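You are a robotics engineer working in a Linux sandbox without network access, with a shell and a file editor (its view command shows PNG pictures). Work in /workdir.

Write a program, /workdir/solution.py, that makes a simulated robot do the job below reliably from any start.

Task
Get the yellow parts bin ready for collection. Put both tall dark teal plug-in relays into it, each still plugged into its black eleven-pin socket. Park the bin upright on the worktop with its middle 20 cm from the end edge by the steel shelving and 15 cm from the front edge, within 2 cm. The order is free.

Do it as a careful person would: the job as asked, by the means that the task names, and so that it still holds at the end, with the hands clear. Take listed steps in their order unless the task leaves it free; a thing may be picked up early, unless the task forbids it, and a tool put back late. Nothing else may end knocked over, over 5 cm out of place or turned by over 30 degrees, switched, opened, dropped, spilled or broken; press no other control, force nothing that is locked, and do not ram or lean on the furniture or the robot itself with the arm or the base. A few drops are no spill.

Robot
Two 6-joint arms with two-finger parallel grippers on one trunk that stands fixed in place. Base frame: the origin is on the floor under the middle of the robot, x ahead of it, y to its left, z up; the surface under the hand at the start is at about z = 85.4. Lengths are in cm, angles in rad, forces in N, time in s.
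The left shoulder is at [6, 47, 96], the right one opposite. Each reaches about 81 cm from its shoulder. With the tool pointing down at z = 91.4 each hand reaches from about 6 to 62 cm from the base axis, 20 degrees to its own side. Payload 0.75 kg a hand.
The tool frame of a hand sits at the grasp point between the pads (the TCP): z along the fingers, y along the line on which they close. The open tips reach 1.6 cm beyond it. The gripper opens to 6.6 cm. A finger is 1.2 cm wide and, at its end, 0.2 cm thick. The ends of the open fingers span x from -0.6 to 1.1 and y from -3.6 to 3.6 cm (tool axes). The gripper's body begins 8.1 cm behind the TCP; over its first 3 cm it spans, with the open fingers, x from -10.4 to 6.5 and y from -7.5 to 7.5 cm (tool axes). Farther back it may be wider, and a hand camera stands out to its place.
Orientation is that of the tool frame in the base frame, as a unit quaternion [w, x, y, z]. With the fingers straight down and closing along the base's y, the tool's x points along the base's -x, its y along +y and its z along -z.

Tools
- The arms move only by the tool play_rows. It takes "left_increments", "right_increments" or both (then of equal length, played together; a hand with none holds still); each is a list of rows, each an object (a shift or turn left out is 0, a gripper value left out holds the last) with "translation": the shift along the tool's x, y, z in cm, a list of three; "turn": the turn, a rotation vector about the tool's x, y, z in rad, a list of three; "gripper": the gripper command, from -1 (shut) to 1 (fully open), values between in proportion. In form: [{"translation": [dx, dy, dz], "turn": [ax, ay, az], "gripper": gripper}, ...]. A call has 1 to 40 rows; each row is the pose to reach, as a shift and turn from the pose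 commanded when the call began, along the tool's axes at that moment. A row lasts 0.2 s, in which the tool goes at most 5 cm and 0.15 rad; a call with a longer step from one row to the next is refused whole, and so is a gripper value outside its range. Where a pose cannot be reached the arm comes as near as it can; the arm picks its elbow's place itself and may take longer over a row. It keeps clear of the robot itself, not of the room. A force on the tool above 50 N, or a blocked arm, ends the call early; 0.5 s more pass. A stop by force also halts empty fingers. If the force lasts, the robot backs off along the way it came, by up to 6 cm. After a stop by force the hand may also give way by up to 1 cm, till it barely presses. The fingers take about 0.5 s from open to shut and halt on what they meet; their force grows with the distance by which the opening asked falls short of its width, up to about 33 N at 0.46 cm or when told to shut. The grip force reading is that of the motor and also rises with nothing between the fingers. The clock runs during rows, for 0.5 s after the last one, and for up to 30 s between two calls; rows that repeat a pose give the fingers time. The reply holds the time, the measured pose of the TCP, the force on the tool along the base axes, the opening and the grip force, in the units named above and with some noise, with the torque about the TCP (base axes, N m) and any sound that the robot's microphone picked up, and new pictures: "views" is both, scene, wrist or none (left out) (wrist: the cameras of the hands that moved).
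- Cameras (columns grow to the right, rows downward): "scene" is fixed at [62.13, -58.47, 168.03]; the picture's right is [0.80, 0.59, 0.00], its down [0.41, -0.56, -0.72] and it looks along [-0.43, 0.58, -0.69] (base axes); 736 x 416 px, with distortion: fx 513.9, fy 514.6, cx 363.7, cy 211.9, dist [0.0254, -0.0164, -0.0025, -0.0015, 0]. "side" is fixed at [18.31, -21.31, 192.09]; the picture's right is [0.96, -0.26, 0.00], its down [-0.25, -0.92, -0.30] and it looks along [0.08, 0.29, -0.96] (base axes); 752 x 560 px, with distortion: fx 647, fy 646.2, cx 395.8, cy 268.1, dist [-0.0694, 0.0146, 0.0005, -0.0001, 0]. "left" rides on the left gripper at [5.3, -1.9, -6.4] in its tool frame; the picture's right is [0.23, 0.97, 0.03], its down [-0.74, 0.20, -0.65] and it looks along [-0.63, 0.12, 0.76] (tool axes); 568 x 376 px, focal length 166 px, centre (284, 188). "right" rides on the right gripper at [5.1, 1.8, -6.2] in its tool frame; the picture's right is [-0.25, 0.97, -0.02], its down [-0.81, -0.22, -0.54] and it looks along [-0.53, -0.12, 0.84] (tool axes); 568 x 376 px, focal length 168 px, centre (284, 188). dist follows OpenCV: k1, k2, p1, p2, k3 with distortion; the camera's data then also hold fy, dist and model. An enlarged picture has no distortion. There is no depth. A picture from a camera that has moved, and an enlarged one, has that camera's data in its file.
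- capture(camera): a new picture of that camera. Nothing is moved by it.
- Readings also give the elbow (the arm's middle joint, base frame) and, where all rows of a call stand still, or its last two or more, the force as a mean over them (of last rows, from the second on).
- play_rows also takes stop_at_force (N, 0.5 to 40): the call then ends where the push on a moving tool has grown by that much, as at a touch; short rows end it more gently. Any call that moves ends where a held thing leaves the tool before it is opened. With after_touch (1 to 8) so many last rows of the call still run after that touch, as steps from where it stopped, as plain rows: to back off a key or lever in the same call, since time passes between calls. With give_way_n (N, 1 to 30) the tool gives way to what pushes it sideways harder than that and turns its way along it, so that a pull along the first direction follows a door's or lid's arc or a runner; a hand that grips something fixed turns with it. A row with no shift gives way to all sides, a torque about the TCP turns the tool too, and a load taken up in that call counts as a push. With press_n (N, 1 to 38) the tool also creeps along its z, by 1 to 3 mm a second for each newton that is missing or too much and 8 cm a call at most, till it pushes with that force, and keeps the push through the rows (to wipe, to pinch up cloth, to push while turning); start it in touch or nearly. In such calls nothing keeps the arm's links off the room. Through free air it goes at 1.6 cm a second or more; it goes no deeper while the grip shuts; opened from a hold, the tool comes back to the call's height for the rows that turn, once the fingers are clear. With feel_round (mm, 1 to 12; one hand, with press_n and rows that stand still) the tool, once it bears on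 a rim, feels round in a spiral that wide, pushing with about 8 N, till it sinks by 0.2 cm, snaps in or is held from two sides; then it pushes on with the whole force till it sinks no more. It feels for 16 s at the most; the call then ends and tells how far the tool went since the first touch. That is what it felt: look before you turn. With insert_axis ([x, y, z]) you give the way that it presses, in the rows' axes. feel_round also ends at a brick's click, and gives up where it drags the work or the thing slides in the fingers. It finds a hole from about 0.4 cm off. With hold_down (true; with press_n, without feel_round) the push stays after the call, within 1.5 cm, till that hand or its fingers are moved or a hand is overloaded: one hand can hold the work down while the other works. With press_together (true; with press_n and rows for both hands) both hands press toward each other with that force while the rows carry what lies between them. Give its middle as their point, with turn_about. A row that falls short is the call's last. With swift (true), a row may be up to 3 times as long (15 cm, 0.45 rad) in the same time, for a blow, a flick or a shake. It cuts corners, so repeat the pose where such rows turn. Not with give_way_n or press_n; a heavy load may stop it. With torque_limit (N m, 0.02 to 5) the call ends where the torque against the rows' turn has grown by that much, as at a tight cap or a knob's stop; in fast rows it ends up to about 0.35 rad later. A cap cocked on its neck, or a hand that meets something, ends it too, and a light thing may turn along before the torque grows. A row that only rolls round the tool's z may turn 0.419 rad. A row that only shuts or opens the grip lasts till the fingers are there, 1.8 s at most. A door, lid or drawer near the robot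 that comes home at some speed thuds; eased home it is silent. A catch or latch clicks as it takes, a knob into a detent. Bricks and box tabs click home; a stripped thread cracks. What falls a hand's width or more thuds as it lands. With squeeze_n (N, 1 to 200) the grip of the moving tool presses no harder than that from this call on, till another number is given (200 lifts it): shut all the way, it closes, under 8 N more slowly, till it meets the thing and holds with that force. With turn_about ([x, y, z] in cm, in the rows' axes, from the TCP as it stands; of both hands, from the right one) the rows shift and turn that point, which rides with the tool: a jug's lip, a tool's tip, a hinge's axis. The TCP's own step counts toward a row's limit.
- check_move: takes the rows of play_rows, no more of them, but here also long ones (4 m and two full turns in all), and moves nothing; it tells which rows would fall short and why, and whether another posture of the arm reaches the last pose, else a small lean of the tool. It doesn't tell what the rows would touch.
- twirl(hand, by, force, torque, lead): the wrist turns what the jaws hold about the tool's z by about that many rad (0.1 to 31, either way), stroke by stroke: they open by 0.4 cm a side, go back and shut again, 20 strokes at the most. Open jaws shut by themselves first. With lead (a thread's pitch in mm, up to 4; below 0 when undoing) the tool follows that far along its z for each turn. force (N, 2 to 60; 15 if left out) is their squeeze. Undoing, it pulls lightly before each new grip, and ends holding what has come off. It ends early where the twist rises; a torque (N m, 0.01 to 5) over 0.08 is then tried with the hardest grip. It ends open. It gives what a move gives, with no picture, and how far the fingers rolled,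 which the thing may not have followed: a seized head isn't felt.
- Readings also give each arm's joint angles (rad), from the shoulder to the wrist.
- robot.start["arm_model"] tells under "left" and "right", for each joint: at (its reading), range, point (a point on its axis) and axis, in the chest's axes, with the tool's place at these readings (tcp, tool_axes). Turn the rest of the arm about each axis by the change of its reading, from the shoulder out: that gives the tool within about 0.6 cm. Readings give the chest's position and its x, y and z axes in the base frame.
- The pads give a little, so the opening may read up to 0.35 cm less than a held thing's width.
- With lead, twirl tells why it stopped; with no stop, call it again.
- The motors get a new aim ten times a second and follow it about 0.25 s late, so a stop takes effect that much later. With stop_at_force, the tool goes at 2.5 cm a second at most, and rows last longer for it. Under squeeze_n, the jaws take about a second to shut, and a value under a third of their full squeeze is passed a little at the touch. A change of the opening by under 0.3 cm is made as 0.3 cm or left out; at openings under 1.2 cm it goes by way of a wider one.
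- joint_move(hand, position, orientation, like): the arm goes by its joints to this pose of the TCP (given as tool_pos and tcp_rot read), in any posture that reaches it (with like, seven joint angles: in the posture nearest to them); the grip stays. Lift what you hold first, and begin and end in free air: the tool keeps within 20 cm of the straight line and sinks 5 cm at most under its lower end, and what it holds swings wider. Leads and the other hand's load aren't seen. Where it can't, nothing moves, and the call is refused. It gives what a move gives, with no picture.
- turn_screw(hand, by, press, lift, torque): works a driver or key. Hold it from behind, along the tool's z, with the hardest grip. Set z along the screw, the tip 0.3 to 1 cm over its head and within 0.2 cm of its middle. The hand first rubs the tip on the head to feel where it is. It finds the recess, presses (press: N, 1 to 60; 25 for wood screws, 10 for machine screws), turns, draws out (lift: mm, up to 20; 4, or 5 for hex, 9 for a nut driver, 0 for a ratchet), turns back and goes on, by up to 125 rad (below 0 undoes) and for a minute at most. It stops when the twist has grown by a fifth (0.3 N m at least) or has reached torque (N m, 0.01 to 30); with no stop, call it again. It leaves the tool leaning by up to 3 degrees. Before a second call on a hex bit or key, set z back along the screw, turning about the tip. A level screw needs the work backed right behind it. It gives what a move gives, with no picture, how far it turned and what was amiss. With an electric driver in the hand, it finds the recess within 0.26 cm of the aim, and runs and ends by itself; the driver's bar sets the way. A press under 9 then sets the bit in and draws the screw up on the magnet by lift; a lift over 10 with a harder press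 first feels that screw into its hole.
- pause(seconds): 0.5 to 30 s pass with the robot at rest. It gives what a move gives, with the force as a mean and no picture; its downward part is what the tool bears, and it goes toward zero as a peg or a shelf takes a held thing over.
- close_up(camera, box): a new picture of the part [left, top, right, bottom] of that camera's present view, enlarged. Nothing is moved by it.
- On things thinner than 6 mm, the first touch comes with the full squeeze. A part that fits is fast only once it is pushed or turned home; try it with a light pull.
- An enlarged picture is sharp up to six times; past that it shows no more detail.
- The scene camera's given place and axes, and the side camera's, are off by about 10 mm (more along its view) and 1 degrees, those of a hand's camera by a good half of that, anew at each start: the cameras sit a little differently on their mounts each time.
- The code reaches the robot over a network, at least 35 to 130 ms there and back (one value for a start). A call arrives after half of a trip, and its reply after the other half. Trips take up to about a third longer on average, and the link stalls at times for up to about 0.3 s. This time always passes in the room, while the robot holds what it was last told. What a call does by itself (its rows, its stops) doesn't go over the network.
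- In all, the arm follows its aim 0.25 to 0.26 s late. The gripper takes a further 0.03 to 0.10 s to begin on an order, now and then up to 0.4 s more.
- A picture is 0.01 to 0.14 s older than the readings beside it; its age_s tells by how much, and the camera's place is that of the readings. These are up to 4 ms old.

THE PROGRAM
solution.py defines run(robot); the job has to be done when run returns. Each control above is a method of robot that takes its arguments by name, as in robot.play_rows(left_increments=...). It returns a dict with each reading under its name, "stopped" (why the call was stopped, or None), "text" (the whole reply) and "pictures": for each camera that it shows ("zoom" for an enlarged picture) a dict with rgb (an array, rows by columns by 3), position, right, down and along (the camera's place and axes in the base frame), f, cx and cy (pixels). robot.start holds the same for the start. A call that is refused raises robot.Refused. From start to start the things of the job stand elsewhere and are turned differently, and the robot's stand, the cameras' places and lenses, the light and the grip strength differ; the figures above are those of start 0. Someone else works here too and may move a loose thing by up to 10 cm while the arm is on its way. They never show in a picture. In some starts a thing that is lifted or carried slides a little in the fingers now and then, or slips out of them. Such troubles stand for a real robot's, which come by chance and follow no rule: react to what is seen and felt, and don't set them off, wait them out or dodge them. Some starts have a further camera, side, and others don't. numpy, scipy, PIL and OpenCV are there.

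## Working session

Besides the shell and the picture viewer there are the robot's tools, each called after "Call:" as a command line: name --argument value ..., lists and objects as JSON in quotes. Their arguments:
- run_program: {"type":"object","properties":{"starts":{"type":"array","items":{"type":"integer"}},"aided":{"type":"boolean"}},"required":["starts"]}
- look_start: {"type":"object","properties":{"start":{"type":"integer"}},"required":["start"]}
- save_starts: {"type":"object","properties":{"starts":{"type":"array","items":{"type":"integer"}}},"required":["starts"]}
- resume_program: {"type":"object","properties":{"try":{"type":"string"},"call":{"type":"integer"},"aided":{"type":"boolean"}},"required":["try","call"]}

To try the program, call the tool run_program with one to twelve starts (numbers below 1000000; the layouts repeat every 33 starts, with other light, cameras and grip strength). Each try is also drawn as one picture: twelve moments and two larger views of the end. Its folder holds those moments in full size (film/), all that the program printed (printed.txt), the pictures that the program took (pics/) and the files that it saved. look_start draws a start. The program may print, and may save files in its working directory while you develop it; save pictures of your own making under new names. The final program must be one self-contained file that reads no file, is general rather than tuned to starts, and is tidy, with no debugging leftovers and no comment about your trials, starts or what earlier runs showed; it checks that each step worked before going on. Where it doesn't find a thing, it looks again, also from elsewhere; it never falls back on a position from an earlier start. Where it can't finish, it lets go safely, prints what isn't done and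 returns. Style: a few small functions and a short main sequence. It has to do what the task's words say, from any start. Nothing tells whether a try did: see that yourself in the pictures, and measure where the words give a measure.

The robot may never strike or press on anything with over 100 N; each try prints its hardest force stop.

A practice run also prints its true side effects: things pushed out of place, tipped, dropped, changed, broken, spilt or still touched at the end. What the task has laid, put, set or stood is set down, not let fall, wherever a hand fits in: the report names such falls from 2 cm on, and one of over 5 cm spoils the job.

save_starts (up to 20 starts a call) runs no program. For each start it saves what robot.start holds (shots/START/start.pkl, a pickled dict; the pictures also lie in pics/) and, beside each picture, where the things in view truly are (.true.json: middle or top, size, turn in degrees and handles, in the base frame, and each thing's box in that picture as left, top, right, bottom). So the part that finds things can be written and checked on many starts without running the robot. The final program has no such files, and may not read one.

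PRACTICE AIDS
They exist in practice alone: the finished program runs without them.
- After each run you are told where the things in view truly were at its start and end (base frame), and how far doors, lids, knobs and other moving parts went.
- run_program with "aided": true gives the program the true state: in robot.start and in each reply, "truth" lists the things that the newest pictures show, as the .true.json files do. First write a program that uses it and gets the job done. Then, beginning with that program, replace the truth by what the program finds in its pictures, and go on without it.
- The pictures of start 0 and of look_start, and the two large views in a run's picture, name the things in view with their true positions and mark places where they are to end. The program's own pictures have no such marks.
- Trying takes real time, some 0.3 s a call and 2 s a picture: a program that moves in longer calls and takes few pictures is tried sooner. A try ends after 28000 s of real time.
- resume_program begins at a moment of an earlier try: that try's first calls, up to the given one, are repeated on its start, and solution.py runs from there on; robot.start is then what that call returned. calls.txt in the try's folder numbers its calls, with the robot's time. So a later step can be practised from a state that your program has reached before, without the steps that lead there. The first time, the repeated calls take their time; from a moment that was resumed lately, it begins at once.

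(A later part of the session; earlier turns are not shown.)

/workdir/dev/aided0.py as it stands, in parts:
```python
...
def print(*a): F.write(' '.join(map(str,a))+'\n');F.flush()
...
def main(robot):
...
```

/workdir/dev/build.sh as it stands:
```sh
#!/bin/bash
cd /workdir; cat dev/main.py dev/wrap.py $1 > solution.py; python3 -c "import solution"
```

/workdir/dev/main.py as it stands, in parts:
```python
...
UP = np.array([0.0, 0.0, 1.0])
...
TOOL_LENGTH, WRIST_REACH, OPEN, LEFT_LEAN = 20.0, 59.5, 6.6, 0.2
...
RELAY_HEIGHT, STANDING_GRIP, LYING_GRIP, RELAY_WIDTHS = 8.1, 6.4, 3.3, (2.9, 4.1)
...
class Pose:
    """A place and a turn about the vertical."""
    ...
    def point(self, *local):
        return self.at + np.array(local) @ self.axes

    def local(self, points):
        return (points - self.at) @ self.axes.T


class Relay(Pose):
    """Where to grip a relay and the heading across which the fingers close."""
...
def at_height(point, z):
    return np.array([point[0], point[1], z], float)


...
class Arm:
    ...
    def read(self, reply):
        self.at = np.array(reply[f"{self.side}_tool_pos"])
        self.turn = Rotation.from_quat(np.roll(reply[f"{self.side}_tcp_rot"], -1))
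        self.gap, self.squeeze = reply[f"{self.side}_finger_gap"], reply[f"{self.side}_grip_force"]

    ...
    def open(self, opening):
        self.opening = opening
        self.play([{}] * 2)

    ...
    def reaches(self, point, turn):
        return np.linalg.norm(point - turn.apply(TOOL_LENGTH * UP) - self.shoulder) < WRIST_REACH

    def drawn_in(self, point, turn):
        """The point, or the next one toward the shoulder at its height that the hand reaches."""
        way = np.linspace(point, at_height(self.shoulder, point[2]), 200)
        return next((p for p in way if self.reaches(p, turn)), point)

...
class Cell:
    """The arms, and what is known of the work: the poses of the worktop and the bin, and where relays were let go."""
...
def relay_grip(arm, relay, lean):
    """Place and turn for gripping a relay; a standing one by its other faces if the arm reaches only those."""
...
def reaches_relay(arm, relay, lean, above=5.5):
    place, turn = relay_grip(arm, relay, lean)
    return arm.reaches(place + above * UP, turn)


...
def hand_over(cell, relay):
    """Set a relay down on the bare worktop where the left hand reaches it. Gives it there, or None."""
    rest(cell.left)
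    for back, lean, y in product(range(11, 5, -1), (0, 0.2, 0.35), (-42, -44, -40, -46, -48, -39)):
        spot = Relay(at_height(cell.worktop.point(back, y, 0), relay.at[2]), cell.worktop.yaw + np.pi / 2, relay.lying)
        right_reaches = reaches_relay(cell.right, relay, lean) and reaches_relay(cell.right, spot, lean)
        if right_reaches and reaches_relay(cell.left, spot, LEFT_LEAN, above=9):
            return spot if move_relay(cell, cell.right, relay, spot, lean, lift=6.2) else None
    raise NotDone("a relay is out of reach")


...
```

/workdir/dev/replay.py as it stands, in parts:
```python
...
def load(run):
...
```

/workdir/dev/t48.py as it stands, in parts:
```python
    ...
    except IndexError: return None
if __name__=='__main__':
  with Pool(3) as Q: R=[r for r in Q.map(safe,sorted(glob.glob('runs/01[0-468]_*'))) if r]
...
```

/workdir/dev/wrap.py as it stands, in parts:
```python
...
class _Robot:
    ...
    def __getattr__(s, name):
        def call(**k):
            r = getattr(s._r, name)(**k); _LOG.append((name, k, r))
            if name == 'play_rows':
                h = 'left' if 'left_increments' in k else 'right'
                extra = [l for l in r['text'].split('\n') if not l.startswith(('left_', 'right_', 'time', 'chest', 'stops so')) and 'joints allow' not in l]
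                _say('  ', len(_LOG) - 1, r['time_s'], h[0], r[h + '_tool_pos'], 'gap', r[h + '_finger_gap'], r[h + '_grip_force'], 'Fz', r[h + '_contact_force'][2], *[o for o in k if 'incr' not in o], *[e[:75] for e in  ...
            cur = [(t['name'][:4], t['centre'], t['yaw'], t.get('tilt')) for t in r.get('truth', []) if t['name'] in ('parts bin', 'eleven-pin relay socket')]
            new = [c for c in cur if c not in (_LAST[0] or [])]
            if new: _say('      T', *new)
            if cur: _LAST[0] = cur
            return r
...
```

View /tmp/a.png

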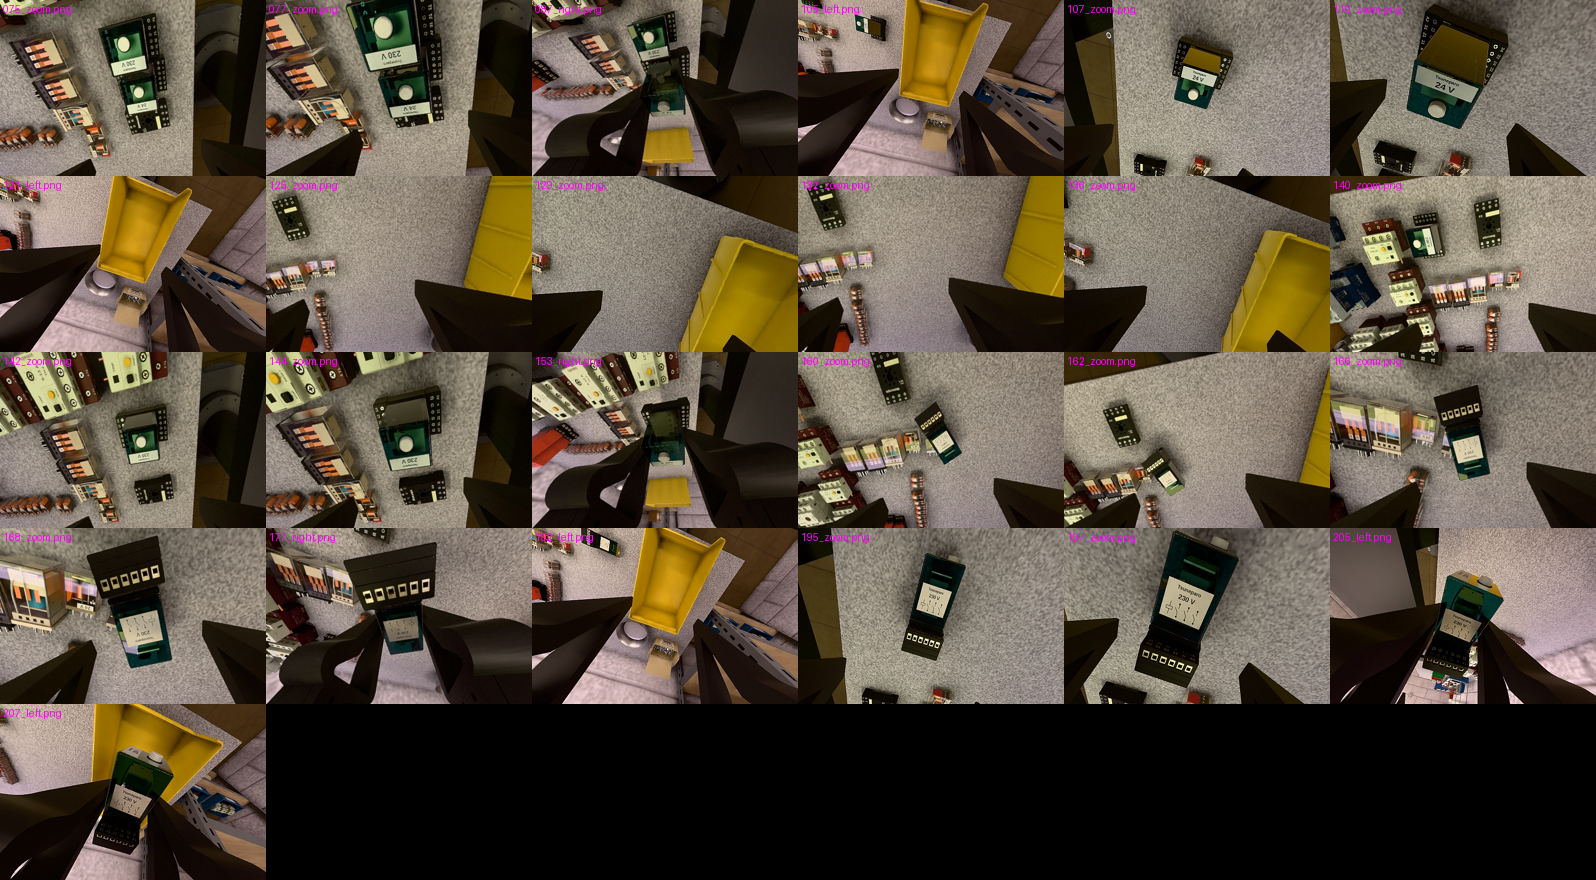

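```bash
cd /workdir && cat > dev/t50.py <<'E'
import sys,json,glob,pickle,numpy as np
sys.path.insert(0,'dev')
import main as M
from main import *
class R:
    def __init__(s,start): s.start=start
def layout(n):
    S=pickle.load(open(f'shots/{n}/start.pkl','rb')); T={}
    for f in glob.glob(f'shots/{n}/**/*.true.json',recursive=True):
        j=json.load(open(f)); j=j if isinstance(j,list) else next(v for v in j.values() if isinstance(v,list))
        for t in j: T.setdefault(t['name'],{})[tuple(t.get('centre') or t.get('top'))]=t
    socks=np.array(list(T['eleven-pin relay socket'])); socks=socks[np.argsort(-socks[:,1])]
    yaw=np.radians(list(T['eleven-pin relay socket'].values())[0]['yaw']+90.4)
    z=socks[0,2]-1.2
    W=Pose(Pose([*socks[0,:2],z],yaw).point(-7.5,65.7,0),yaw)
    return Cell(R(S)),W,socks
if __name__=='__main__':
  for n in range(33):
    try: c,W,socks=layout(n)
    except Exception as e: print(n,'?',repr(e)); continue
    relay=Relay([*socks[0,:2],W.at[2]+STANDING_GRIP],W.yaw+np.pi/2,False); out=[]
    for top in (11,15):
      for back, lean, y in product(range(top, 5, -1), (0, 0.2, 0.35), (-42, -44, -40, -46, -48, -39)):
        spot = Relay(at_height(W.point(back, y, 0), relay.at[2]), W.yaw + np.pi / 2, False)
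        if reaches_relay(c.right, relay, lean) and reaches_relay(c.right, spot, lean) and reaches_relay(c.left, spot, LEFT_LEAN, above=9): break
      p,t=relay_grip(c.left,spot,LEFT_LEAN); e=W.local(c.left.drawn_in(p+18*UP,t))
      dy=next((d for d in np.arange(0,30,.5) if c.left.reaches(p+18*UP+d*W.axes[1],t)),None)
      out.append('back %2d lean %.2f y %d -> top %.1f %.1f, or dy %s'%(back,lean,y,e[0],e[1],dy))
    print(n,W.at.round(0),*out,sep=' | ')
E
python3 dev/t50.py; python3 - <<'E'
import glob,os
from PIL import Image,ImageDraw
sel={'13216':[182,192,195,199,209,239],'13230':[160,170,174,177,185,216],'13212':[191,202,206,140,154,247]}
fs=[(s,glob.glob(f'/workdir/runs/023_start{s}/pics/{n:03d}_*.png')[0]) for s,v in sel.items() for n in v]
cols=6;w=266;h=176
S=Image.new('RGB',(w*cols,h*((len(fs)+cols-1)//cols)))
for i,(s,f) in enumerate(fs):
    im=Image.open(f).convert('RGB').resize((w,h)); ImageDraw.Draw(im).text((3,3),s+' '+os.path.basename(f),fill=(255,0,255)); S.paste(im,(i%cols*w,i//cols*h))
S.save('/tmp/a.png')
E
```

```text
0 | [21. 48. 85.] | back 11 lean 0.20 y -46 -> top 10.9 -45.8, or dy 0.5 | back 15 lean 0.20 y -48 -> top 12.7 -44.4, or dy 5.5
1 | [23. 49. 85.] | back 11 lean 0.00 y -48 -> top 10.7 -47.5, or dy 1.0 | back 15 lean 0.20 y -46 -> top 14.2 -44.9, or dy 2.0
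2 | [34. 42. 86.] | back 10 lean 0.35 y -39 -> top 6.7 -35.5, or dy 7.5 | back 10 lean 0.35 y -39 -> top 6.7 -35.5, or dy 7.5
3 | [29. 47. 85.] | back 11 lean 0.00 y -48 -> top 8.4 -44.6, or dy 6.0 | back 15 lean 0.35 y -42 -> top 13.1 -40.0, or dy 4.0
4 | [21. 45. 86.] | back 11 lean 0.00 y -46 -> top 9.7 -43.6, or dy 3.0 | back 15 lean 0.20 y -44 -> top 13.2 -41.2, or dy 4.0
5 | [30. 46. 85.] | back 11 lean 0.20 y -44 -> top 8.9 -41.4, or dy 4.5 | back 14 lean 0.35 y -42 -> top 11.3 -39.1, or dy 6.0
6 | [31. 42. 84.] | back 11 lean 0.20 y -42 -> top 8.1 -38.4, or dy 6.5 | back 14 lean 0.35 y -39 -> top 10.8 -35.6, or dy 7.0
7 | [20. 43. 86.] | back 11 lean 0.00 y -44 -> top 9.9 -41.8, or dy 3.0 | back 15 lean 0.20 y -42 -> top 13.6 -39.6, or dy 3.5
8 | [24. 37. 86.] | back 11 lean 0.00 y -40 -> top 8.5 -35.8, or dy 6.0 | back 13 lean 0.00 y -39 -> top 10.2 -34.6, or dy 6.5
9 | [23. 47. 85.] | back 11 lean 0.20 y -48 -> top 9.0 -44.5, or dy 5.0 | back 13 lean 0.35 y -46 -> top 11.2 -43.1, or dy 4.5
10 | [26. 48. 84.] | back 11 lean 0.00 y -48 -> top 9.4 -45.7, or dy 3.5 | back 15 lean 0.35 y -44 -> top 13.6 -42.3, or dy 3.0
11 | [28. 48. 85.] | back 11 lean 0.00 y -48 -> top 8.7 -44.8, or dy 5.0 | back 15 lean 0.20 y -46 -> top 11.9 -42.3, or dy 7.0
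12 | [21. 42. 86.] | back 11 lean 0.00 y -42 -> top 10.2 -40.6, or dy 2.0 | back 15 lean 0.20 y -42 -> top 12.9 -38.6, or dy 5.0
13 | [21. 40. 84.] | back 11 lean 0.00 y -42 -> top 9.8 -39.8, or dy 3.0 | back 15 lean 0.20 y -42 -> top 12.6 -38.0, or dy 5.5
14 | [23. 46. 84.] | back 11 lean 0.20 y -46 -> top 9.4 -43.3, or dy 4.0 | back 14 lean 0.35 y -46 -> top 11.3 -41.8, or dy 6.0
15 | [22. 41. 84.] | back 11 lean 0.00 y -44 -> top 9.0 -40.2, or dy 5.0 | back 15 lean 0.20 y -42 -> top 12.5 -38.1, or dy 6.0
16 | [25. 43. 84.] | back 11 lean 0.00 y -42 -> top 10.4 -41.1, or dy 1.5 | back 15 lean 0.20 y -42 -> top 12.8 -39.0, or dy 5.0
17 | [20. 43. 85.] | back 11 lean 0.00 y -44 -> top 10.2 -42.5, or dy 2.0 | back 15 lean 0.20 y -42 -> top 13.8 -40.1, or dy 2.5
18 | [21. 40. 86.] | back 11 lean 0.00 y -42 -> top 9.5 -39.3, or dy 4.0 | back 15 lean 0.00 y -42 -> top 12.2 -37.6, or dy 6.5
19 | [25. 50. 85.] | back 11 lean 0.35 y -48 -> top 9.0 -44.9, or dy 4.5 | back 11 lean 0.35 y -48 -> top 9.0 -44.9, or dy 4.5
20 | [21. 47. 85.] | back 11 lean 0.00 y -48 -> top 10.2 -46.5, or dy 2.0 | back 15 lean 0.20 y -46 -> top 13.8 -44.1, or dy 3.0
21 | [30. 44. 85.] | back 10 lean 0.35 y -42 -> top 7.2 -38.4, or dy 6.0 | back 10 lean 0.35 y -42 -> top 7.2 -38.4, or dy 6.0
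22 | [33. 44. 85.] | back 10 lean 0.35 y -42 -> top 6.8 -38.3, or dy 7.0 | back 10 lean 0.35 y -42 -> top 6.8 -38.3, or dy 7.0
23 | [28. 48. 86.] | back 11 lean 0.20 y -46 -> top 9.4 -43.8, or dy 3.5 | back 15 lean 0.35 y -44 -> top 12.4 -41.1, or dy 5.5
24 | [24. 44. 84.] | back 11 lean 0.00 y -44 -> top 10.0 -42.4, or dy 2.5 | back 15 lean 0.20 y -42 -> top 13.5 -40.0, or dy 3.5
25 | [31. 47. 86.] | back 11 lean 0.20 y -44 -> top 8.8 -41.5, or dy 5.0 | back 13 lean 0.35 y -42 -> top 10.7 -39.6, or dy 5.0
26 | [28. 50. 86.] | back 11 lean 0.20 y -46 -> top 10.3 -45.2, or dy 1.5 | back 15 lean 0.35 y -44 -> top 13.4 -42.2, or dy 3.5
27 | [35. 42. 86.] | back  9 lean 0.35 y -39 -> top 5.9 -35.7, or dy 7.0 | back  9 lean 0.35 y -39 -> top 5.9 -35.7, or dy 7.0
28 | [33. 52. 84.] | back 11 lean 0.35 y -48 -> top 9.5 -46.4, or dy 3.5 | back 13 lean 0.35 y -48 -> top 10.4 -45.4, or dy 6.0
29 | [28. 48. 86.] | back 11 lean 0.20 y -46 -> top 9.4 -43.8, or dy 4.0 | back 15 lean 0.35 y -44 -> top 12.4 -41.1, or dy 6.0
30 | [24. 43. 85.] | back 11 lean 0.00 y -42 -> top 10.6 -41.3, or dy 1.0 | back 15 lean 0.00 y -44 -> top 12.2 -40.0, or dy 6.5
31 | [19. 37. 86.] | back 11 lean 0.00 y -40 -> top 9.5 -36.7, or dy 4.0 | back 15 lean 0.20 y -39 -> top 12.8 -35.0, or dy 5.5
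32 | [19. 46. 85.] | back 11 lean 0.00 y -46 -> top 10.8 -45.5, or dy 0.5 | back 15 lean 0.20 y -46 -> top 13.7 -43.8, or dy 3.0
```

View /tmp/a.png

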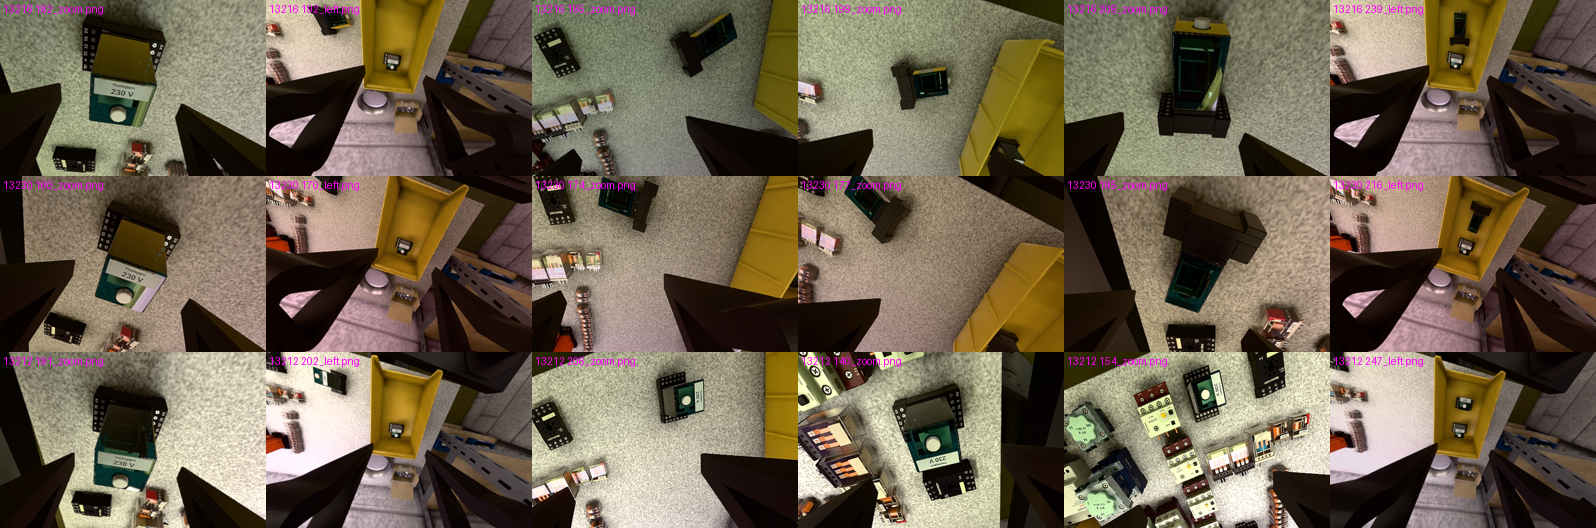

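```bash
cd /workdir && python3 - <<'E'
s=open('dev/main.py').read()
s=s.replace('''"""Set a relay down on the bare worktop where the left hand reaches it. Gives it there, or None."""''','''"""Set a relay down well back from the front edge, where the left hand reaches it. Gives it there, or None."""''')
s=s.replace('product(range(11, 5, -1), (0, 0.2, 0.35)','product(range(14, 5, -1), (0, 0.2, 0.35)')
open('dev/main.py','w').write(s)
E
diff dev/main_v10.py dev/main.py; sed -i 's/for top in (11,15)/for top in (14,)/' dev/t50.py; python3 dev/t50.py | awk -F'|' '{printf "%s:%s;", $1,$3}' | sed 's/, or dy [0-9.]*//g; s/back//g; s/lean//g; s/  */ /g'; cp dev/main.py dev/main_v11.py; cp dev/main.py solution.py; echo; awk 'length>120' solution.py | wc -l
```

```text
737c737
<     """Set a relay down on the bare worktop where the left hand reaches it. Gives it there, or None."""
---
>     """Set a relay down well back from the front edge, where the left hand reaches it. Gives it there, or None."""
739c739
<     for back, lean, y in product(range(11, 5, -1), (0, 0.2, 0.35), (-42, -44, -40, -46, -48, -39)):
---
>     for back, lean, y in product(range(14, 5, -1), (0, 0.2, 0.35), (-42, -44, -40, -46, -48, -39)):
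0 : 14 0.20 y -48 -> top 12.1 -44.9;1 : 14 0.20 y -46 -> top 13.5 -45.3;2 : 10 0.35 y -39 -> top 6.7 -35.5;3 : 14 0.20 y -46 -> top 10.8 -42.3;4 : 14 0.20 y -42 -> top 13.4 -41.1;5 : 14 0.35 y -42 -> top 11.3 -39.1;6 : 14 0.35 y -39 -> top 10.8 -35.6;7 : 14 0.20 y -42 -> top 12.9 -40.1;8 : 13 0.00 y -39 -> top 10.2 -34.6;9 : 13 0.35 y -46 -> top 11.2 -43.1;10 : 14 0.20 y -46 -> top 12.1 -43.6;11 : 14 0.20 y -46 -> top 11.3 -42.7;12 : 14 0.20 y -42 -> top 12.3 -39.1;13 : 14 0.00 y -42 -> top 12.0 -38.5;14 : 14 0.35 y -46 -> top 11.3 -41.8;15 : 14 0.20 y -42 -> top 11.9 -38.6;16 : 14 0.00 y -44 -> top 11.4 -40.2;17 : 14 0.00 y -46 -> top 11.6 -41.7;18 : 14 0.00 y -42 -> top 11.5 -37.9;19 : 11 0.35 y -48 -> top 9.0 -44.9;20 : 14 0.20 y -46 -> top 13.1 -44.6;21 : 10 0.35 y -42 -> top 7.2 -38.4;22 : 10 0.35 y -42 -> top 6.8 -38.3;23 : 14 0.35 y -44 -> top 12.0 -41.7;24 : 14 0.20 y -42 -> top 12.9 -40.4;25 : 13 0.35 y -42 -> top 10.7 -39.6;26 : 14 0.20 y -48 -> top 11.2 -44.5;27 : 9 0.35 y -39 -> top 5.9 -35.7;28 : 13 0.35 y -48 -> top 10.4 -45.4;29 : 14 0.35 y -44 -> top 11.8 -41.5;30 : 14 0.00 y -44 -> top 11.6 -40.5;31 : 14 0.00 y -40 -> top 11.7 -35.7;32 : 14 0.20 y -46 -> top 13.1 -44.3;
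0
```

Call:
run_program --starts '[16500,16503,16505,16506,16509,16511,16514,16518,16523,16526,16528,16531]'

```text
start 16500: the program ran to its end; ended at 284 s after 191 calls; force stops 0; side effects: none; picture: runs/024_start16500/film.png
truly, at the start (base frame, cm): eleven-pin relay socket middle [32.4, -17.2, 86.6], turned -87.0 degrees; parts bin middle [35.7, 9.4, 91.7], turned -87.0 degrees; eleven-pin relay socket middle [32.6, -21.4, 86.6], turned -87.0 degrees; sorting worktop top [55.4, -26.0, 85.4], turned -87.0 degrees; 0.1-30 s delay dial middle [39.5, -37.9, 98.0], turned to 0.0 degrees (shut -135.0, open 135.0); timer release catch middle [37.4, -38.2, 94.6], turned to -0.0 degrees (shut 0.0, open 16.0); pneumatic timer middle [39.5, -37.9, 95.1], turned -82.0 degrees; 10-180 s delay dial middle [30.5, -39.7, 90.7], turned to -0.0 degrees (shut -135.0, open 135.0); front carton flap middle [44.6, -51.3, 93.5], turned to 128.0 degrees (shut 0.0, open 128.0); label flap middle [38.4, -55.8, 91.4], turned to -0.0 degrees (shut 0.0, open 100.0); auxiliary contact block middle [30.8, -46.8, 87.3], turned -86.0 degrees; pneumatic timer middle [30.5, -39.7, 87.9], turned -89.0 degrees; auxiliary contact block middle [31.3, -54.3, 87.3], turned -96.0 degrees; safety transformer middle [40.0, -48.1, 88.5], turned -88.0 degrees; timer release catch middle [28.4, -39.7, 87.3], turned to -0.0 degrees (shut 0.0, open 16.0); control relay middle [39.4, -38.0, 89.1], turned -82.0 degrees
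truly, at the end (base frame, cm): eleven-pin relay socket middle [42.4, 29.2, 87.0], turned 7.0 degrees; parts bin middle [37.5, 28.6, 91.7], turned -84.0 degrees; eleven-pin relay socket middle [33.1, 28.5, 87.0], turned 10.0 degrees; sorting worktop top [55.4, -26.0, 85.4], turned -87.0 degrees; 0.1-30 s delay dial middle [39.5, -37.9, 98.0], turned to 0.0 degrees (shut -135.0, open 135.0); timer release catch middle [37.4, -38.2, 94.6], turned to -0.0 degrees (shut 0.0, open 16.0); pneumatic timer middle [39.5, -37.9, 95.1], turned -82.0 degrees; 10-180 s delay dial middle [30.5, -39.7, 90.7], turned to -0.0 degrees (shut -135.0, open 135.0); overload relay middle [32.8, -28.7, 88.7], turned -86.0 degrees; pneumatic timer middle [30.5, -39.7, 87.9], turned -89.0 degrees; timer release catch middle [28.4, -39.7, 87.3], turned to -0.0 degrees (shut 0.0, open 16.0); relay test button middle [33.6, 28.6, 94.1], slid to -0.0 (shut 0.0, open 0.2); overload relay middle [40.0, -27.5, 88.7], turned -84.0 degrees; control relay middle [39.4, -38.0, 89.1], turned -82.0 degrees; teal plug-in relay middle [33.1, 28.5, 90.4], turned 9.0 degrees; auxiliary contact block middle [30.8, -46.8, 87.3], turned -86.0 degrees
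truly, parts that move: 0.1-30 s delay dial turns from -135 (shut) to 135 (open) degrees: 0 at the start, 0 to 0 on the way, 0 at the end; timer release catch turns from 0 (shut) to 16 (open) degrees: -0 at the start, -0 to -0 on the way, -0 at the end; 10-180 s delay dial turns from -135 (shut) to 135 (open) degrees: -0 at the start, -0 to -0 on the way, -0 at the end; front carton flap turns from 0 (shut) to 128 (open) degrees: 128 at the start, 128 to 128 on the way, 128 at the end; label flap turns from 0 (shut) to 100 (open) degrees: -0 at the start, -0 to -0 on the way, -0 at the end; timer release catch turns from 0 (shut) to 16 (open) degrees: -0 at the start, -0 to -0 on the way, -0 at the end; overload stop button slides from 0 (shut) to 2 (open) mm: -0 at the start, -0 to -0 on the way, -0 at the end; relay test button slides from 0 (shut) to 2 (open) mm: -0 at the start, -0 to -0 on the way, -0 at the end

start 16503: the program ran to its end; ended at 250 s after 169 calls; force stops 0; side effects: none; picture: runs/024_start16503/film.png
truly, at the start (base frame, cm): eleven-pin relay socket middle [31.5, -18.7, 85.8], turned -95.0 degrees; parts bin middle [43.8, 10.9, 90.8], turned -95.0 degrees; eleven-pin relay socket middle [31.1, -22.8, 85.8], turned -95.0 degrees; sorting worktop top [53.0, -30.5, 84.6], turned -95.0 degrees; relay test button middle [31.5, -19.2, 92.8], slid to -0.0 (shut 0.0, open 0.2); relay test button middle [31.0, -23.3, 92.8], slid to -0.0 (shut 0.0, open 0.2); teal plug-in relay middle [31.5, -18.7, 89.1], turned -95.0 degrees; teal plug-in relay middle [31.1, -22.8, 89.1], turned -95.0 degrees; eight-pin relay socket middle [31.5, -13.6, 85.8], turned -91.0 degrees; relay armature middle [39.0, -17.1, 86.1],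 slid to -0.0 (shut 0.0, open 0.2); miniature relay middle [41.4, -10.2, 85.6], turned -101.0 degrees; miniature relay middle [40.7, -13.4, 85.6], turned -95.0 degrees; eight-pin relay middle [41.7, -17.4, 86.3], turned -95.0 degrees; relay armature middle [39.3, -20.9, 86.1], slid to -0.0 (shut 0.0, open 0.2); eleven-pin relay middle [42.0, -21.0, 86.3], turned -93.0 degrees; overload relay middle [30.3, -30.0, 87.9], turned -94.0 degrees
truly, at the end (base frame, cm): eleven-pin relay socket middle [47.6, 26.3, 86.2], turned -4.0 degrees; parts bin middle [42.3, 26.3, 90.8], turned -95.0 degrees; eleven-pin relay socket middle [38.5, 26.4, 86.2], turned -4.0 degrees; sorting worktop top [53.0, -30.5, 84.6], turned -95.0 degrees; 0.1-30 s delay dial middle [35.7, -40.1, 97.1], turned to 0.0 degrees (shut -135.0, open 135.0); timer release catch middle [33.6, -40.1, 93.7], turned to -0.0 degrees (shut 0.0, open 16.0); pneumatic timer middle [35.7, -40.1, 94.2], turned -90.0 degrees; 10-180 s delay dial middle [26.3, -39.9, 89.9], turned to -0.0 degrees (shut -135.0, open 135.0); overload relay middle [30.3, -30.0, 87.9], turned -94.0 degrees; relay test button middle [39.0, 26.4, 93.2], slid to -0.0 (shut 0.0, open 0.2); pneumatic timer middle [26.3, -39.9, 87.0], turned -108.0 degrees; timer release catch middle [24.3, -39.2, 86.5], turned to -0.0 degrees (shut 0.0, open 16.0); overload relay middle [37.6, -29.9, 87.9], turned -92.0 degrees; teal plug-in relay middle [38.5, 26.4, 89.5], turned -4.0 degrees; control relay middle [35.5, -40.1, 88.3], turned -90.0 degrees; relay test button middle [48.1, 26.3, 93.2], slid to -0.0 (shut 0.0, open 0.2)
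truly, parts that move: relay test button slides from 0 (shut) to 2 (open) mm: -0 at the start, -0 to -0 on the way, -0 at the end; relay armature slides from 0 (shut) to 2 (open) mm: -0 at the start, -0 to -0 on the way, -0 at the end; 0.1-30 s delay dial turns from -135 (shut) to 135 (open) degrees: 0 at the start, 0 to 0 on the way, 0 at the end; timer release catch turns from 0 (shut) to 16 (open) degrees: -0 at the start, -0 to -0 on the way, -0 at the end; 10-180 s delay dial turns from -135 (shut) to 135 (open) degrees: -0 at the start, -0 to -0 on the way, -0 at the end; timer release catch turns from 0 (shut) to 16 (open) degrees: -0 at the start, -0 to -0 on the way, -0 at the end; overload stop button slides from 0 (shut) to 2 (open) mm: -0 at the start, -0 to -0 on the way, -0 at the end; overload reset button slides from 0 (shut) to 2 (open) mm: -0 at the start, -0 to -0 on the way, -0 at the end

start 16505: the program ran to its end; ended at 123 s after 93 calls; force stops 0; side effects: none; picture: runs/024_start16505/film.png
truly, at the start (base frame, cm): eleven-pin relay socket middle [33.2, -20.0, 86.3], turned -94.0 degrees; parts bin middle [55.4, -0.5, 91.4], turned -94.0 degrees; eleven-pin relay socket middle [32.9, -24.1, 86.3], turned -94.0 degrees; sorting worktop top [54.9, -31.5, 85.1], turned -94.0 degrees; relay test button middle [33.2, -20.5, 93.4], slid to -0.0 (shut 0.0, open 0.2); relay test button middle [32.8, -24.6, 93.4], slid to -0.0 (shut 0.0, open 0.2); teal plug-in relay middle [33.2, -20.0, 89.7], turned -94.0 degrees; teal plug-in relay middle [32.9, -24.1, 89.7], turned -94.0 degrees; eight-pin relay socket middle [33.1, -15.0, 86.3], turned -90.0 degrees; relay armature middle [40.7, -18.4, 86.6], slid to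 -0.0 (shut 0.0, open 0.2); miniature relay middle [42.3, -14.6, 86.2], turned -94.0 degrees; miniature relay middle [42.9, -11.4, 86.2], turned -100.0 degrees; eight-pin relay middle [43.4, -18.5, 86.8], turned -94.0 degrees; overload relay middle [32.2, -31.4, 88.4], turned -93.0 degrees; relay armature middle [41.1, -22.1, 86.6], slid to -0.0 (shut 0.0, open 0.2); eleven-pin relay middle [43.7, -22.2, 86.8], turned -92.0 degrees
truly, at the end (base frame, cm): eleven-pin relay socket middle [33.2, -20.0, 86.3], turned -94.0 degrees; parts bin middle [55.4, -0.5, 91.4], turned -94.0 degrees; eleven-pin relay socket middle [32.9, -24.1, 86.3], turned -94.0 degrees; sorting worktop top [54.9, -31.5, 85.1], turned -94.0 degrees; relay test button middle [32.8, -24.6, 93.4], slid to -0.0 (shut 0.0, open 0.2); 0.1-30 s delay dial middle [37.7, -41.4, 97.7], turned to 0.0 degrees (shut -135.0, open 135.0); relay test button middle [33.2, -20.5, 93.4], slid to -0.0 (shut 0.0, open 0.2); timer release catch middle [35.6, -41.4, 94.2], turned to -0.0 degrees (shut 0.0, open 16.0); pneumatic timer middle [37.7, -41.4, 94.8], turned -89.0 degrees; teal plug-in relay middle [32.9, -24.1, 89.7], turned -94.0 degrees; 10-180 s delay dial middle [29.8, -41.3, 90.4], turned to -0.0 degrees (shut -135.0, open 135.0); overload relay middle [32.2, -31.4, 88.4], turned -93.0 degrees; overload stop button middle [39.7, -29.6, 91.7], slid to -0.0 (shut 0.0, open 0.2); teal plug-in relay middle [33.2, -20.0, 89.7], turned -94.0 degrees; pneumatic timer middle [29.8, -41.3, 87.6], turned -87.0 degrees; timer release catch middle [27.7, -41.4, 87.0], turned to -0.0 degrees (shut 0.0, open 16.0)
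truly, parts that move: relay test button slides from 0 (shut) to 2 (open) mm: -0 at the start, -0 to -0 on the way, -0 at the end; relay armature slides from 0 (shut) to 2 (open) mm: -0 at the start, -0 to -0 on the way, -0 at the end; 0.1-30 s delay dial turns from -135 (shut) to 135 (open) degrees: 0 at the start, 0 to 0 on the way, 0 at the end; timer release catch turns from 0 (shut) to 16 (open) degrees: -0 at the start, -0 to -0 on the way, -0 at the end; 10-180 s delay dial turns from -135 (shut) to 135 (open) degrees: -0 at the start, -0 to -0 on the way, -0 at the end; overload stop button slides from 0 (shut) to 2 (open) mm: -0 at the start, -0 to -0 on the way, -0 at the end; overload reset button slides from 0 (shut) to 2 (open) mm: -0 at the start, -0 to -0 on the way, -0 at the end; timer release catch turns from 0 (shut) to 16 (open) degrees: -0 at the start, -0 to -0 on the way, -0 at the end
Not done: parking the bin, putting in the first relay, putting in the second relay, leaving the loaded bin at its place (the bin is not at its place).

start 16506: the program ran to its end; ended at 252 s after 167 calls; force stops 0; side effects: none; picture: runs/024_start16506/film.png
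truly, at the start (base frame, cm): eleven-pin relay socket middle [33.4, -23.8, 85.3], turned -95.0 degrees; parts bin middle [42.2, 8.2, 90.3], turned -95.0 degrees; eleven-pin relay socket middle [32.9, -27.9, 85.3], turned -95.0 degrees; sorting worktop top [54.9, -35.6, 84.1], turned -95.0 degrees; relay test button middle [33.3, -24.3, 92.3], slid to -0.0 (shut 0.0, open 0.2); relay test button middle [32.9, -28.4, 92.3], slid to -0.0 (shut 0.0, open 0.2); teal plug-in relay middle [33.4, -23.8, 88.6], turned -95.0 degrees; teal plug-in relay middle [32.9, -27.9, 88.6], turned -95.0 degrees; eight-pin relay socket middle [33.3, -18.8, 85.3], turned -91.0 degrees; relay armature middle [40.9, -22.2, 85.6], slid to -0.0 (shut 0.0, open 0.2); miniature relay middle [43.2, -15.3, 85.1], turned -101.0 degrees; miniature relay middle [42.5, -18.5, 85.1], turned -95.0 degrees; eight-pin relay middle [43.5, -22.5, 85.8], turned -95.0 degrees; relay armature middle [41.2, -26.0, 85.6], slid to -0.0 (shut 0.0, open 0.2); overload relay middle [32.1, -35.1, 87.4], turned -94.0 degrees; eleven-pin relay middle [43.8, -26.1, 85.8], turned -93.0 degrees
truly, at the end (base frame, cm): eleven-pin relay socket middle [49.0, 21.7, 85.7], turned -1.0 degrees; parts bin middle [44.0, 21.4, 90.3], turned -94.0 degrees; eleven-pin relay socket middle [40.0, 21.5, 85.7], turned 1.0 degrees; sorting worktop top [54.9, -35.6, 84.1], turned -95.0 degrees; relay test button middle [40.4, 21.4, 92.7], slid to -0.0 (shut 0.0, open 0.2); 0.1-30 s delay dial middle [37.5, -45.2, 96.6], turned to 0.0 degrees (shut -135.0, open 135.0); teal plug-in relay middle [40.0, 21.5, 89.0], turned 1.0 degrees; timer release catch middle [35.4, -45.2, 93.2], turned to -0.0 degrees (shut 0.0, open 16.0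); overload relay middle [32.1, -35.1, 87.4], turned -94.0 degrees; pneumatic timer middle [37.5, -45.2, 93.7], turned -90.0 degrees; 10-180 s delay dial middle [28.1, -44.9, 89.4], turned to -0.0 degrees (shut -135.0, open 135.0); relay test button middle [49.5, 21.7, 92.7], slid to -0.0 (shut 0.0, open 0.2); pneumatic timer middle [28.1, -44.9, 86.5], turned -103.0 degrees; overload relay middle [39.4, -35.0, 87.4], turned -92.0 degrees; timer release catch middle [26.0, -44.4, 86.0], turned to -0.0 degrees (shut 0.0, open 16.0); teal plug-in relay middle [49.0, 21.7, 89.0], turned -2.0 degrees
truly, parts that move: relay test button slides from 0 (shut) to 2 (open) mm: -0 at the start, -0 to -0 on the way, -0 at the end; relay armature slides from 0 (shut) to 2 (open) mm: -0 at the start, -0 to -0 on the way, -0 at the end; 0.1-30 s delay dial turns from -135 (shut) to 135 (open) degrees: 0 at the start, 0 to 0 on the way, 0 at the end; timer release catch turns from 0 (shut) to 16 (open) degrees: -0 at the start, -0 to -0 on the way, -0 at the end; 10-180 s delay dial turns from -135 (shut) to 135 (open) degrees: -0 at the start, -0 to -0 on the way, -0 at the end; timer release catch turns from 0 (shut) to 16 (open) degrees: -0 at the start, -0 to -0 on the way, -0 at the end; overload stop button slides from 0 (shut) to 2 (open) mm: -0 at the start, -0 to -0 on the way, -0 at the end; timer release catch turns from 0 (shut) to 16 (open) degrees: -0 at the start, -0 to -0 on the way, -0 at the end

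start 16509: the program ran to its end; ended at 247 s after 162 calls; force stops 0; side effects: none; picture: runs/024_start16509/film.png
truly, at the start (base frame, cm): eleven-pin relay socket middle [37.6, -17.4, 85.9], turned -84.0 degrees; parts bin middle [45.8, 13.8, 91.0], turned -84.0 degrees; eleven-pin relay socket middle [37.9, -21.5, 85.9], turned -84.0 degrees; sorting worktop top [61.0, -24.9, 84.7], turned -84.0 degrees; relay test button middle [37.6, -17.9, 93.0], slid to -0.0 (shut 0.0, open 0.2); relay test button middle [38.0, -22.0, 93.0], slid to -0.0 (shut 0.0, open 0.2); teal plug-in relay middle [37.6, -17.4, 89.3], turned -84.0 degrees; teal plug-in relay middle [37.9, -21.5, 89.3], turned -84.0 degrees; eight-pin relay socket middle [36.5, -12.5, 85.9], turned -80.0 degrees; relay armature middle [44.7, -14.5, 86.3], slid to -0.0 (shut 0.0, open 0.2); miniature relay middle [45.6, -7.3, 85.8], turned -90.0 degrees; miniature relay middle [45.6, -10.5, 85.8], turned -84.0 degrees; eight-pin relay middle [47.3, -14.2, 86.5], turned -84.0 degrees; relay armature middle [45.7, -18.1, 86.3], slid to -0.0 (shut 0.0, open 0.2); overload relay middle [38.6, -28.8, 88.0], turned -83.0 degrees; eleven-pin relay middle [48.3, -17.7, 86.5], turned -82.0 degrees
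truly, at the end (base frame, cm): eleven-pin relay socket middle [45.7, 28.2, 86.3], turned 7.0 degrees; parts bin middle [40.3, 28.3, 91.0], turned -84.0 degrees; eleven-pin relay socket middle [37.4, 27.2, 86.3], turned 5.0 degrees; sorting worktop top [61.0, -24.9, 84.7], turned -84.0 degrees; 10-180 s delay dial middle [36.4, -36.9, 90.1], turned to -0.0 degrees (shut -135.0, open 135.0); relay test button middle [37.9, 27.1, 93.4], slid to -0.0 (shut 0.0, open 0.2); 0.1-30 s delay dial middle [45.8, -37.7, 97.3], turned to 0.0 degrees (shut -135.0, open 135.0); timer release catch middle [43.7, -38.1, 93.9], turned to -0.0 degrees (shut 0.0, open 16.0); timer release catch middle [34.5, -36.2, 86.6], turned to -0.0 degrees (shut 0.0, open 16.0); pneumatic timer middle [36.4, -36.9, 87.2], turned -110.0 degrees; overload relay middle [38.6, -28.8, 88.0], turned -83.0 degrees; pneumatic timer middle [45.8, -37.7, 94.4], turned -79.0 degrees; teal plug-in relay middle [37.4, 27.1, 89.7], turned 5.0 degrees; relay test button middle [46.2, 28.2, 93.4], slid to -0.0 (shut 0.0, open 0.2); teal plug-in relay middle [45.7, 28.2, 89.7], turned 8.0 degrees; overload relay middle [45.7, -27.3, 88.0], turned -81.0 degrees
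truly, parts that move: relay test button slides from 0 (shut) to 2 (open) mm: -0 at the start, -0 to -0 on the way, -0 at the end; relay armature slides from 0 (shut) to 2 (open) mm: -0 at the start, -0 to -0 on the way, -0 at the end; 10-180 s delay dial turns from -135 (shut) to 135 (open) degrees: -0 at the start, -0 to -0 on the way, -0 at the end; 0.1-30 s delay dial turns from -135 (shut) to 135 (open) degrees: 0 at the start, 0 to 0 on the way, 0 at the end; timer release catch turns from 0 (shut) to 16 (open) degrees: -0 at the start, -0 to -0 on the way, -0 at the end; overload stop button slides from 0 (shut) to 2 (open) mm: -0 at the start, -0 to -0 on the way, -0 at the end; timer release catch turns from 0 (shut) to 16 (open) degrees: -0 at the start, -0 to -0 on the way, -0 at the end; timer release catch turns from 0 (shut) to 16 (open) degrees: -0 at the start, -0 to -0 on the way, -0 at the end

start 16511: the program ran to its end; ended at 367 s after 228 calls; force stops 0; side effects: none; picture: runs/024_start16511/film.png
truly, at the start (base frame, cm): eleven-pin relay socket middle [31.1, -18.3, 86.4], turned -94.0 degrees; parts bin middle [42.1, 1.0, 91.4], turned -93.0 degrees; eleven-pin relay socket middle [30.7, -22.5, 86.4], turned -94.0 degrees; sorting worktop top [52.9, -29.6, 85.2], turned -93.0 degrees; relay test button middle [31.0, -18.8, 93.4], slid to -0.0 (shut 0.0, open 0.2); relay test button middle [30.7, -23.0, 93.4], slid to -0.0 (shut 0.0, open 0.2); teal plug-in relay middle [31.1, -18.3, 89.7], turned -94.0 degrees; teal plug-in relay middle [30.7, -22.5, 89.7], turned -94.0 degrees; eight-pin relay socket middle [30.9, -13.3, 86.4], turned -90.0 degrees; relay armature middle [38.5, -16.6, 86.7], slid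 to -0.0 (shut 0.0, open 0.2); miniature relay middle [40.1, -12.9, 86.2], turned -93.0 degrees; eight-pin relay middle [41.2, -16.8, 86.9], turned -93.0 degrees; miniature relay middle [40.7, -9.7, 86.2], turned -99.0 degrees; relay armature middle [38.9, -20.3, 86.7], slid to -0.0 (shut 0.0, open 0.2); eleven-pin relay middle [41.6, -20.4, 86.9], turned -91.0 degrees; overload relay middle [30.1, -29.8, 88.5], turned -93.0 degrees
truly, at the end (base frame, cm): eleven-pin relay socket middle [42.1, 27.2, 87.5], turned 175.0 degrees; parts bin middle [40.5, 27.3, 91.4], turned -94.0 degrees; eleven-pin relay socket middle [35.5, 27.5, 86.8], turned -4.0 degrees; sorting worktop top [52.9, -29.6, 85.2], turned -93.0 degrees; 0.1-30 s delay dial middle [35.8, -39.7, 97.7], turned to 0.0 degrees (shut -135.0, open 135.0); timer release catch middle [33.7, -39.8, 94.3], turned to -0.0 degrees (shut 0.0, open 16.0); pneumatic timer middle [35.8, -39.7, 94.9], turned -88.0 degrees; 10-180 s delay dial middle [27.6, -38.9, 90.5], turned to -0.0 degrees (shut -135.0, open 135.0); overload relay middle [30.1, -29.8, 88.5], turned -93.0 degrees; pneumatic timer middle [27.6, -38.9, 87.6], turned -98.0 degrees; timer release catch middle [25.5, -38.6, 87.1], turned to -0.0 degrees (shut 0.0, open 16.0); relay test button middle [35.9, 27.6, 93.9], slid to -0.0 (shut 0.0, open 0.2); overload relay middle [37.4, -29.4, 88.5], turned -90.0 degrees; control relay middle [35.6, -39.7, 88.9], turned -88.0 degrees; teal plug-in relay middle [35.5, 27.6, 90.2], turned -5.0 degrees; contact block plunger middle [26.7, -49.0, 88.9], slid to -0.0 (shut 0.0, open 0.3)
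truly, parts that move: relay test button slides from 0 (shut) to 2 (open) mm: -0 at the start, -0 to -0 on the way, -0 at the end; relay armature slides from 0 (shut) to 2 (open) mm: -0 at the start, -0 to -0 on the way, -0 at the end; 0.1-30 s delay dial turns from -135 (shut) to 135 (open) degrees: 0 at the start, 0 to 0 on the way, 0 at the end; timer release catch turns from 0 (shut) to 16 (open) degrees: -0 at the start, -0 to -0 on the way, -0 at the end; 10-180 s delay dial turns from -135 (shut) to 135 (open) degrees: -0 at the start, -0 to -0 on the way, -0 at the end; timer release catch turns from 0 (shut) to 16 (open) degrees: -0 at the start, -0 to -0 on the way, -0 at the end; overload stop button slides from 0 (shut) to 2 (open) mm: -0 at the start, -0 to -0 on the way, -0 at the end; overload reset button slides from 0 (shut) to 2 (open) mm: -0 at the start, -0 to -0 on the way, -0 at the end

start 16514: the program ran to its end; ended at 255 s after 162 calls; force stops 0; side effects: none; picture: runs/024_start16514/film.png
truly, at the start (base frame, cm): eleven-pin relay socket middle [37.1, -19.0, 85.4], turned -85.0 degrees; parts bin middle [42.5, 9.7, 90.5], turned -85.0 degrees; eleven-pin relay socket middle [37.4, -23.2, 85.4], turned -85.0 degrees; sorting worktop top [60.3, -27.1, 84.2], turned -85.0 degrees; relay test button middle [37.2, -19.5, 92.5], slid to -0.0 (shut 0.0, open 0.2); relay test button middle [37.4, -23.7, 92.5], slid to -0.0 (shut 0.0, open 0.2); teal plug-in relay middle [37.1, -19.0, 88.8], turned -85.0 degrees; eight-pin relay socket middle [36.2, -14.1, 85.4], turned -81.0 degrees; teal plug-in relay middle [37.4, -23.2, 88.8], turned -85.0 degrees; miniature relay middle [45.4, -9.1, 85.3], turned -91.0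 degrees; relay armature middle [44.3, -16.3, 85.7], slid to -0.0 (shut 0.0, open 0.2); miniature relay middle [45.3, -12.3, 85.3], turned -85.0 degrees; eight-pin relay middle [46.9, -16.0, 85.9], turned -85.0 degrees; relay armature middle [45.2, -19.9, 85.7], slid to -0.0 (shut 0.0, open 0.2); eleven-pin relay middle [47.8, -19.6, 85.9], turned -83.0 degrees; overload relay middle [37.8, -30.4, 87.5], turned -84.0 degrees
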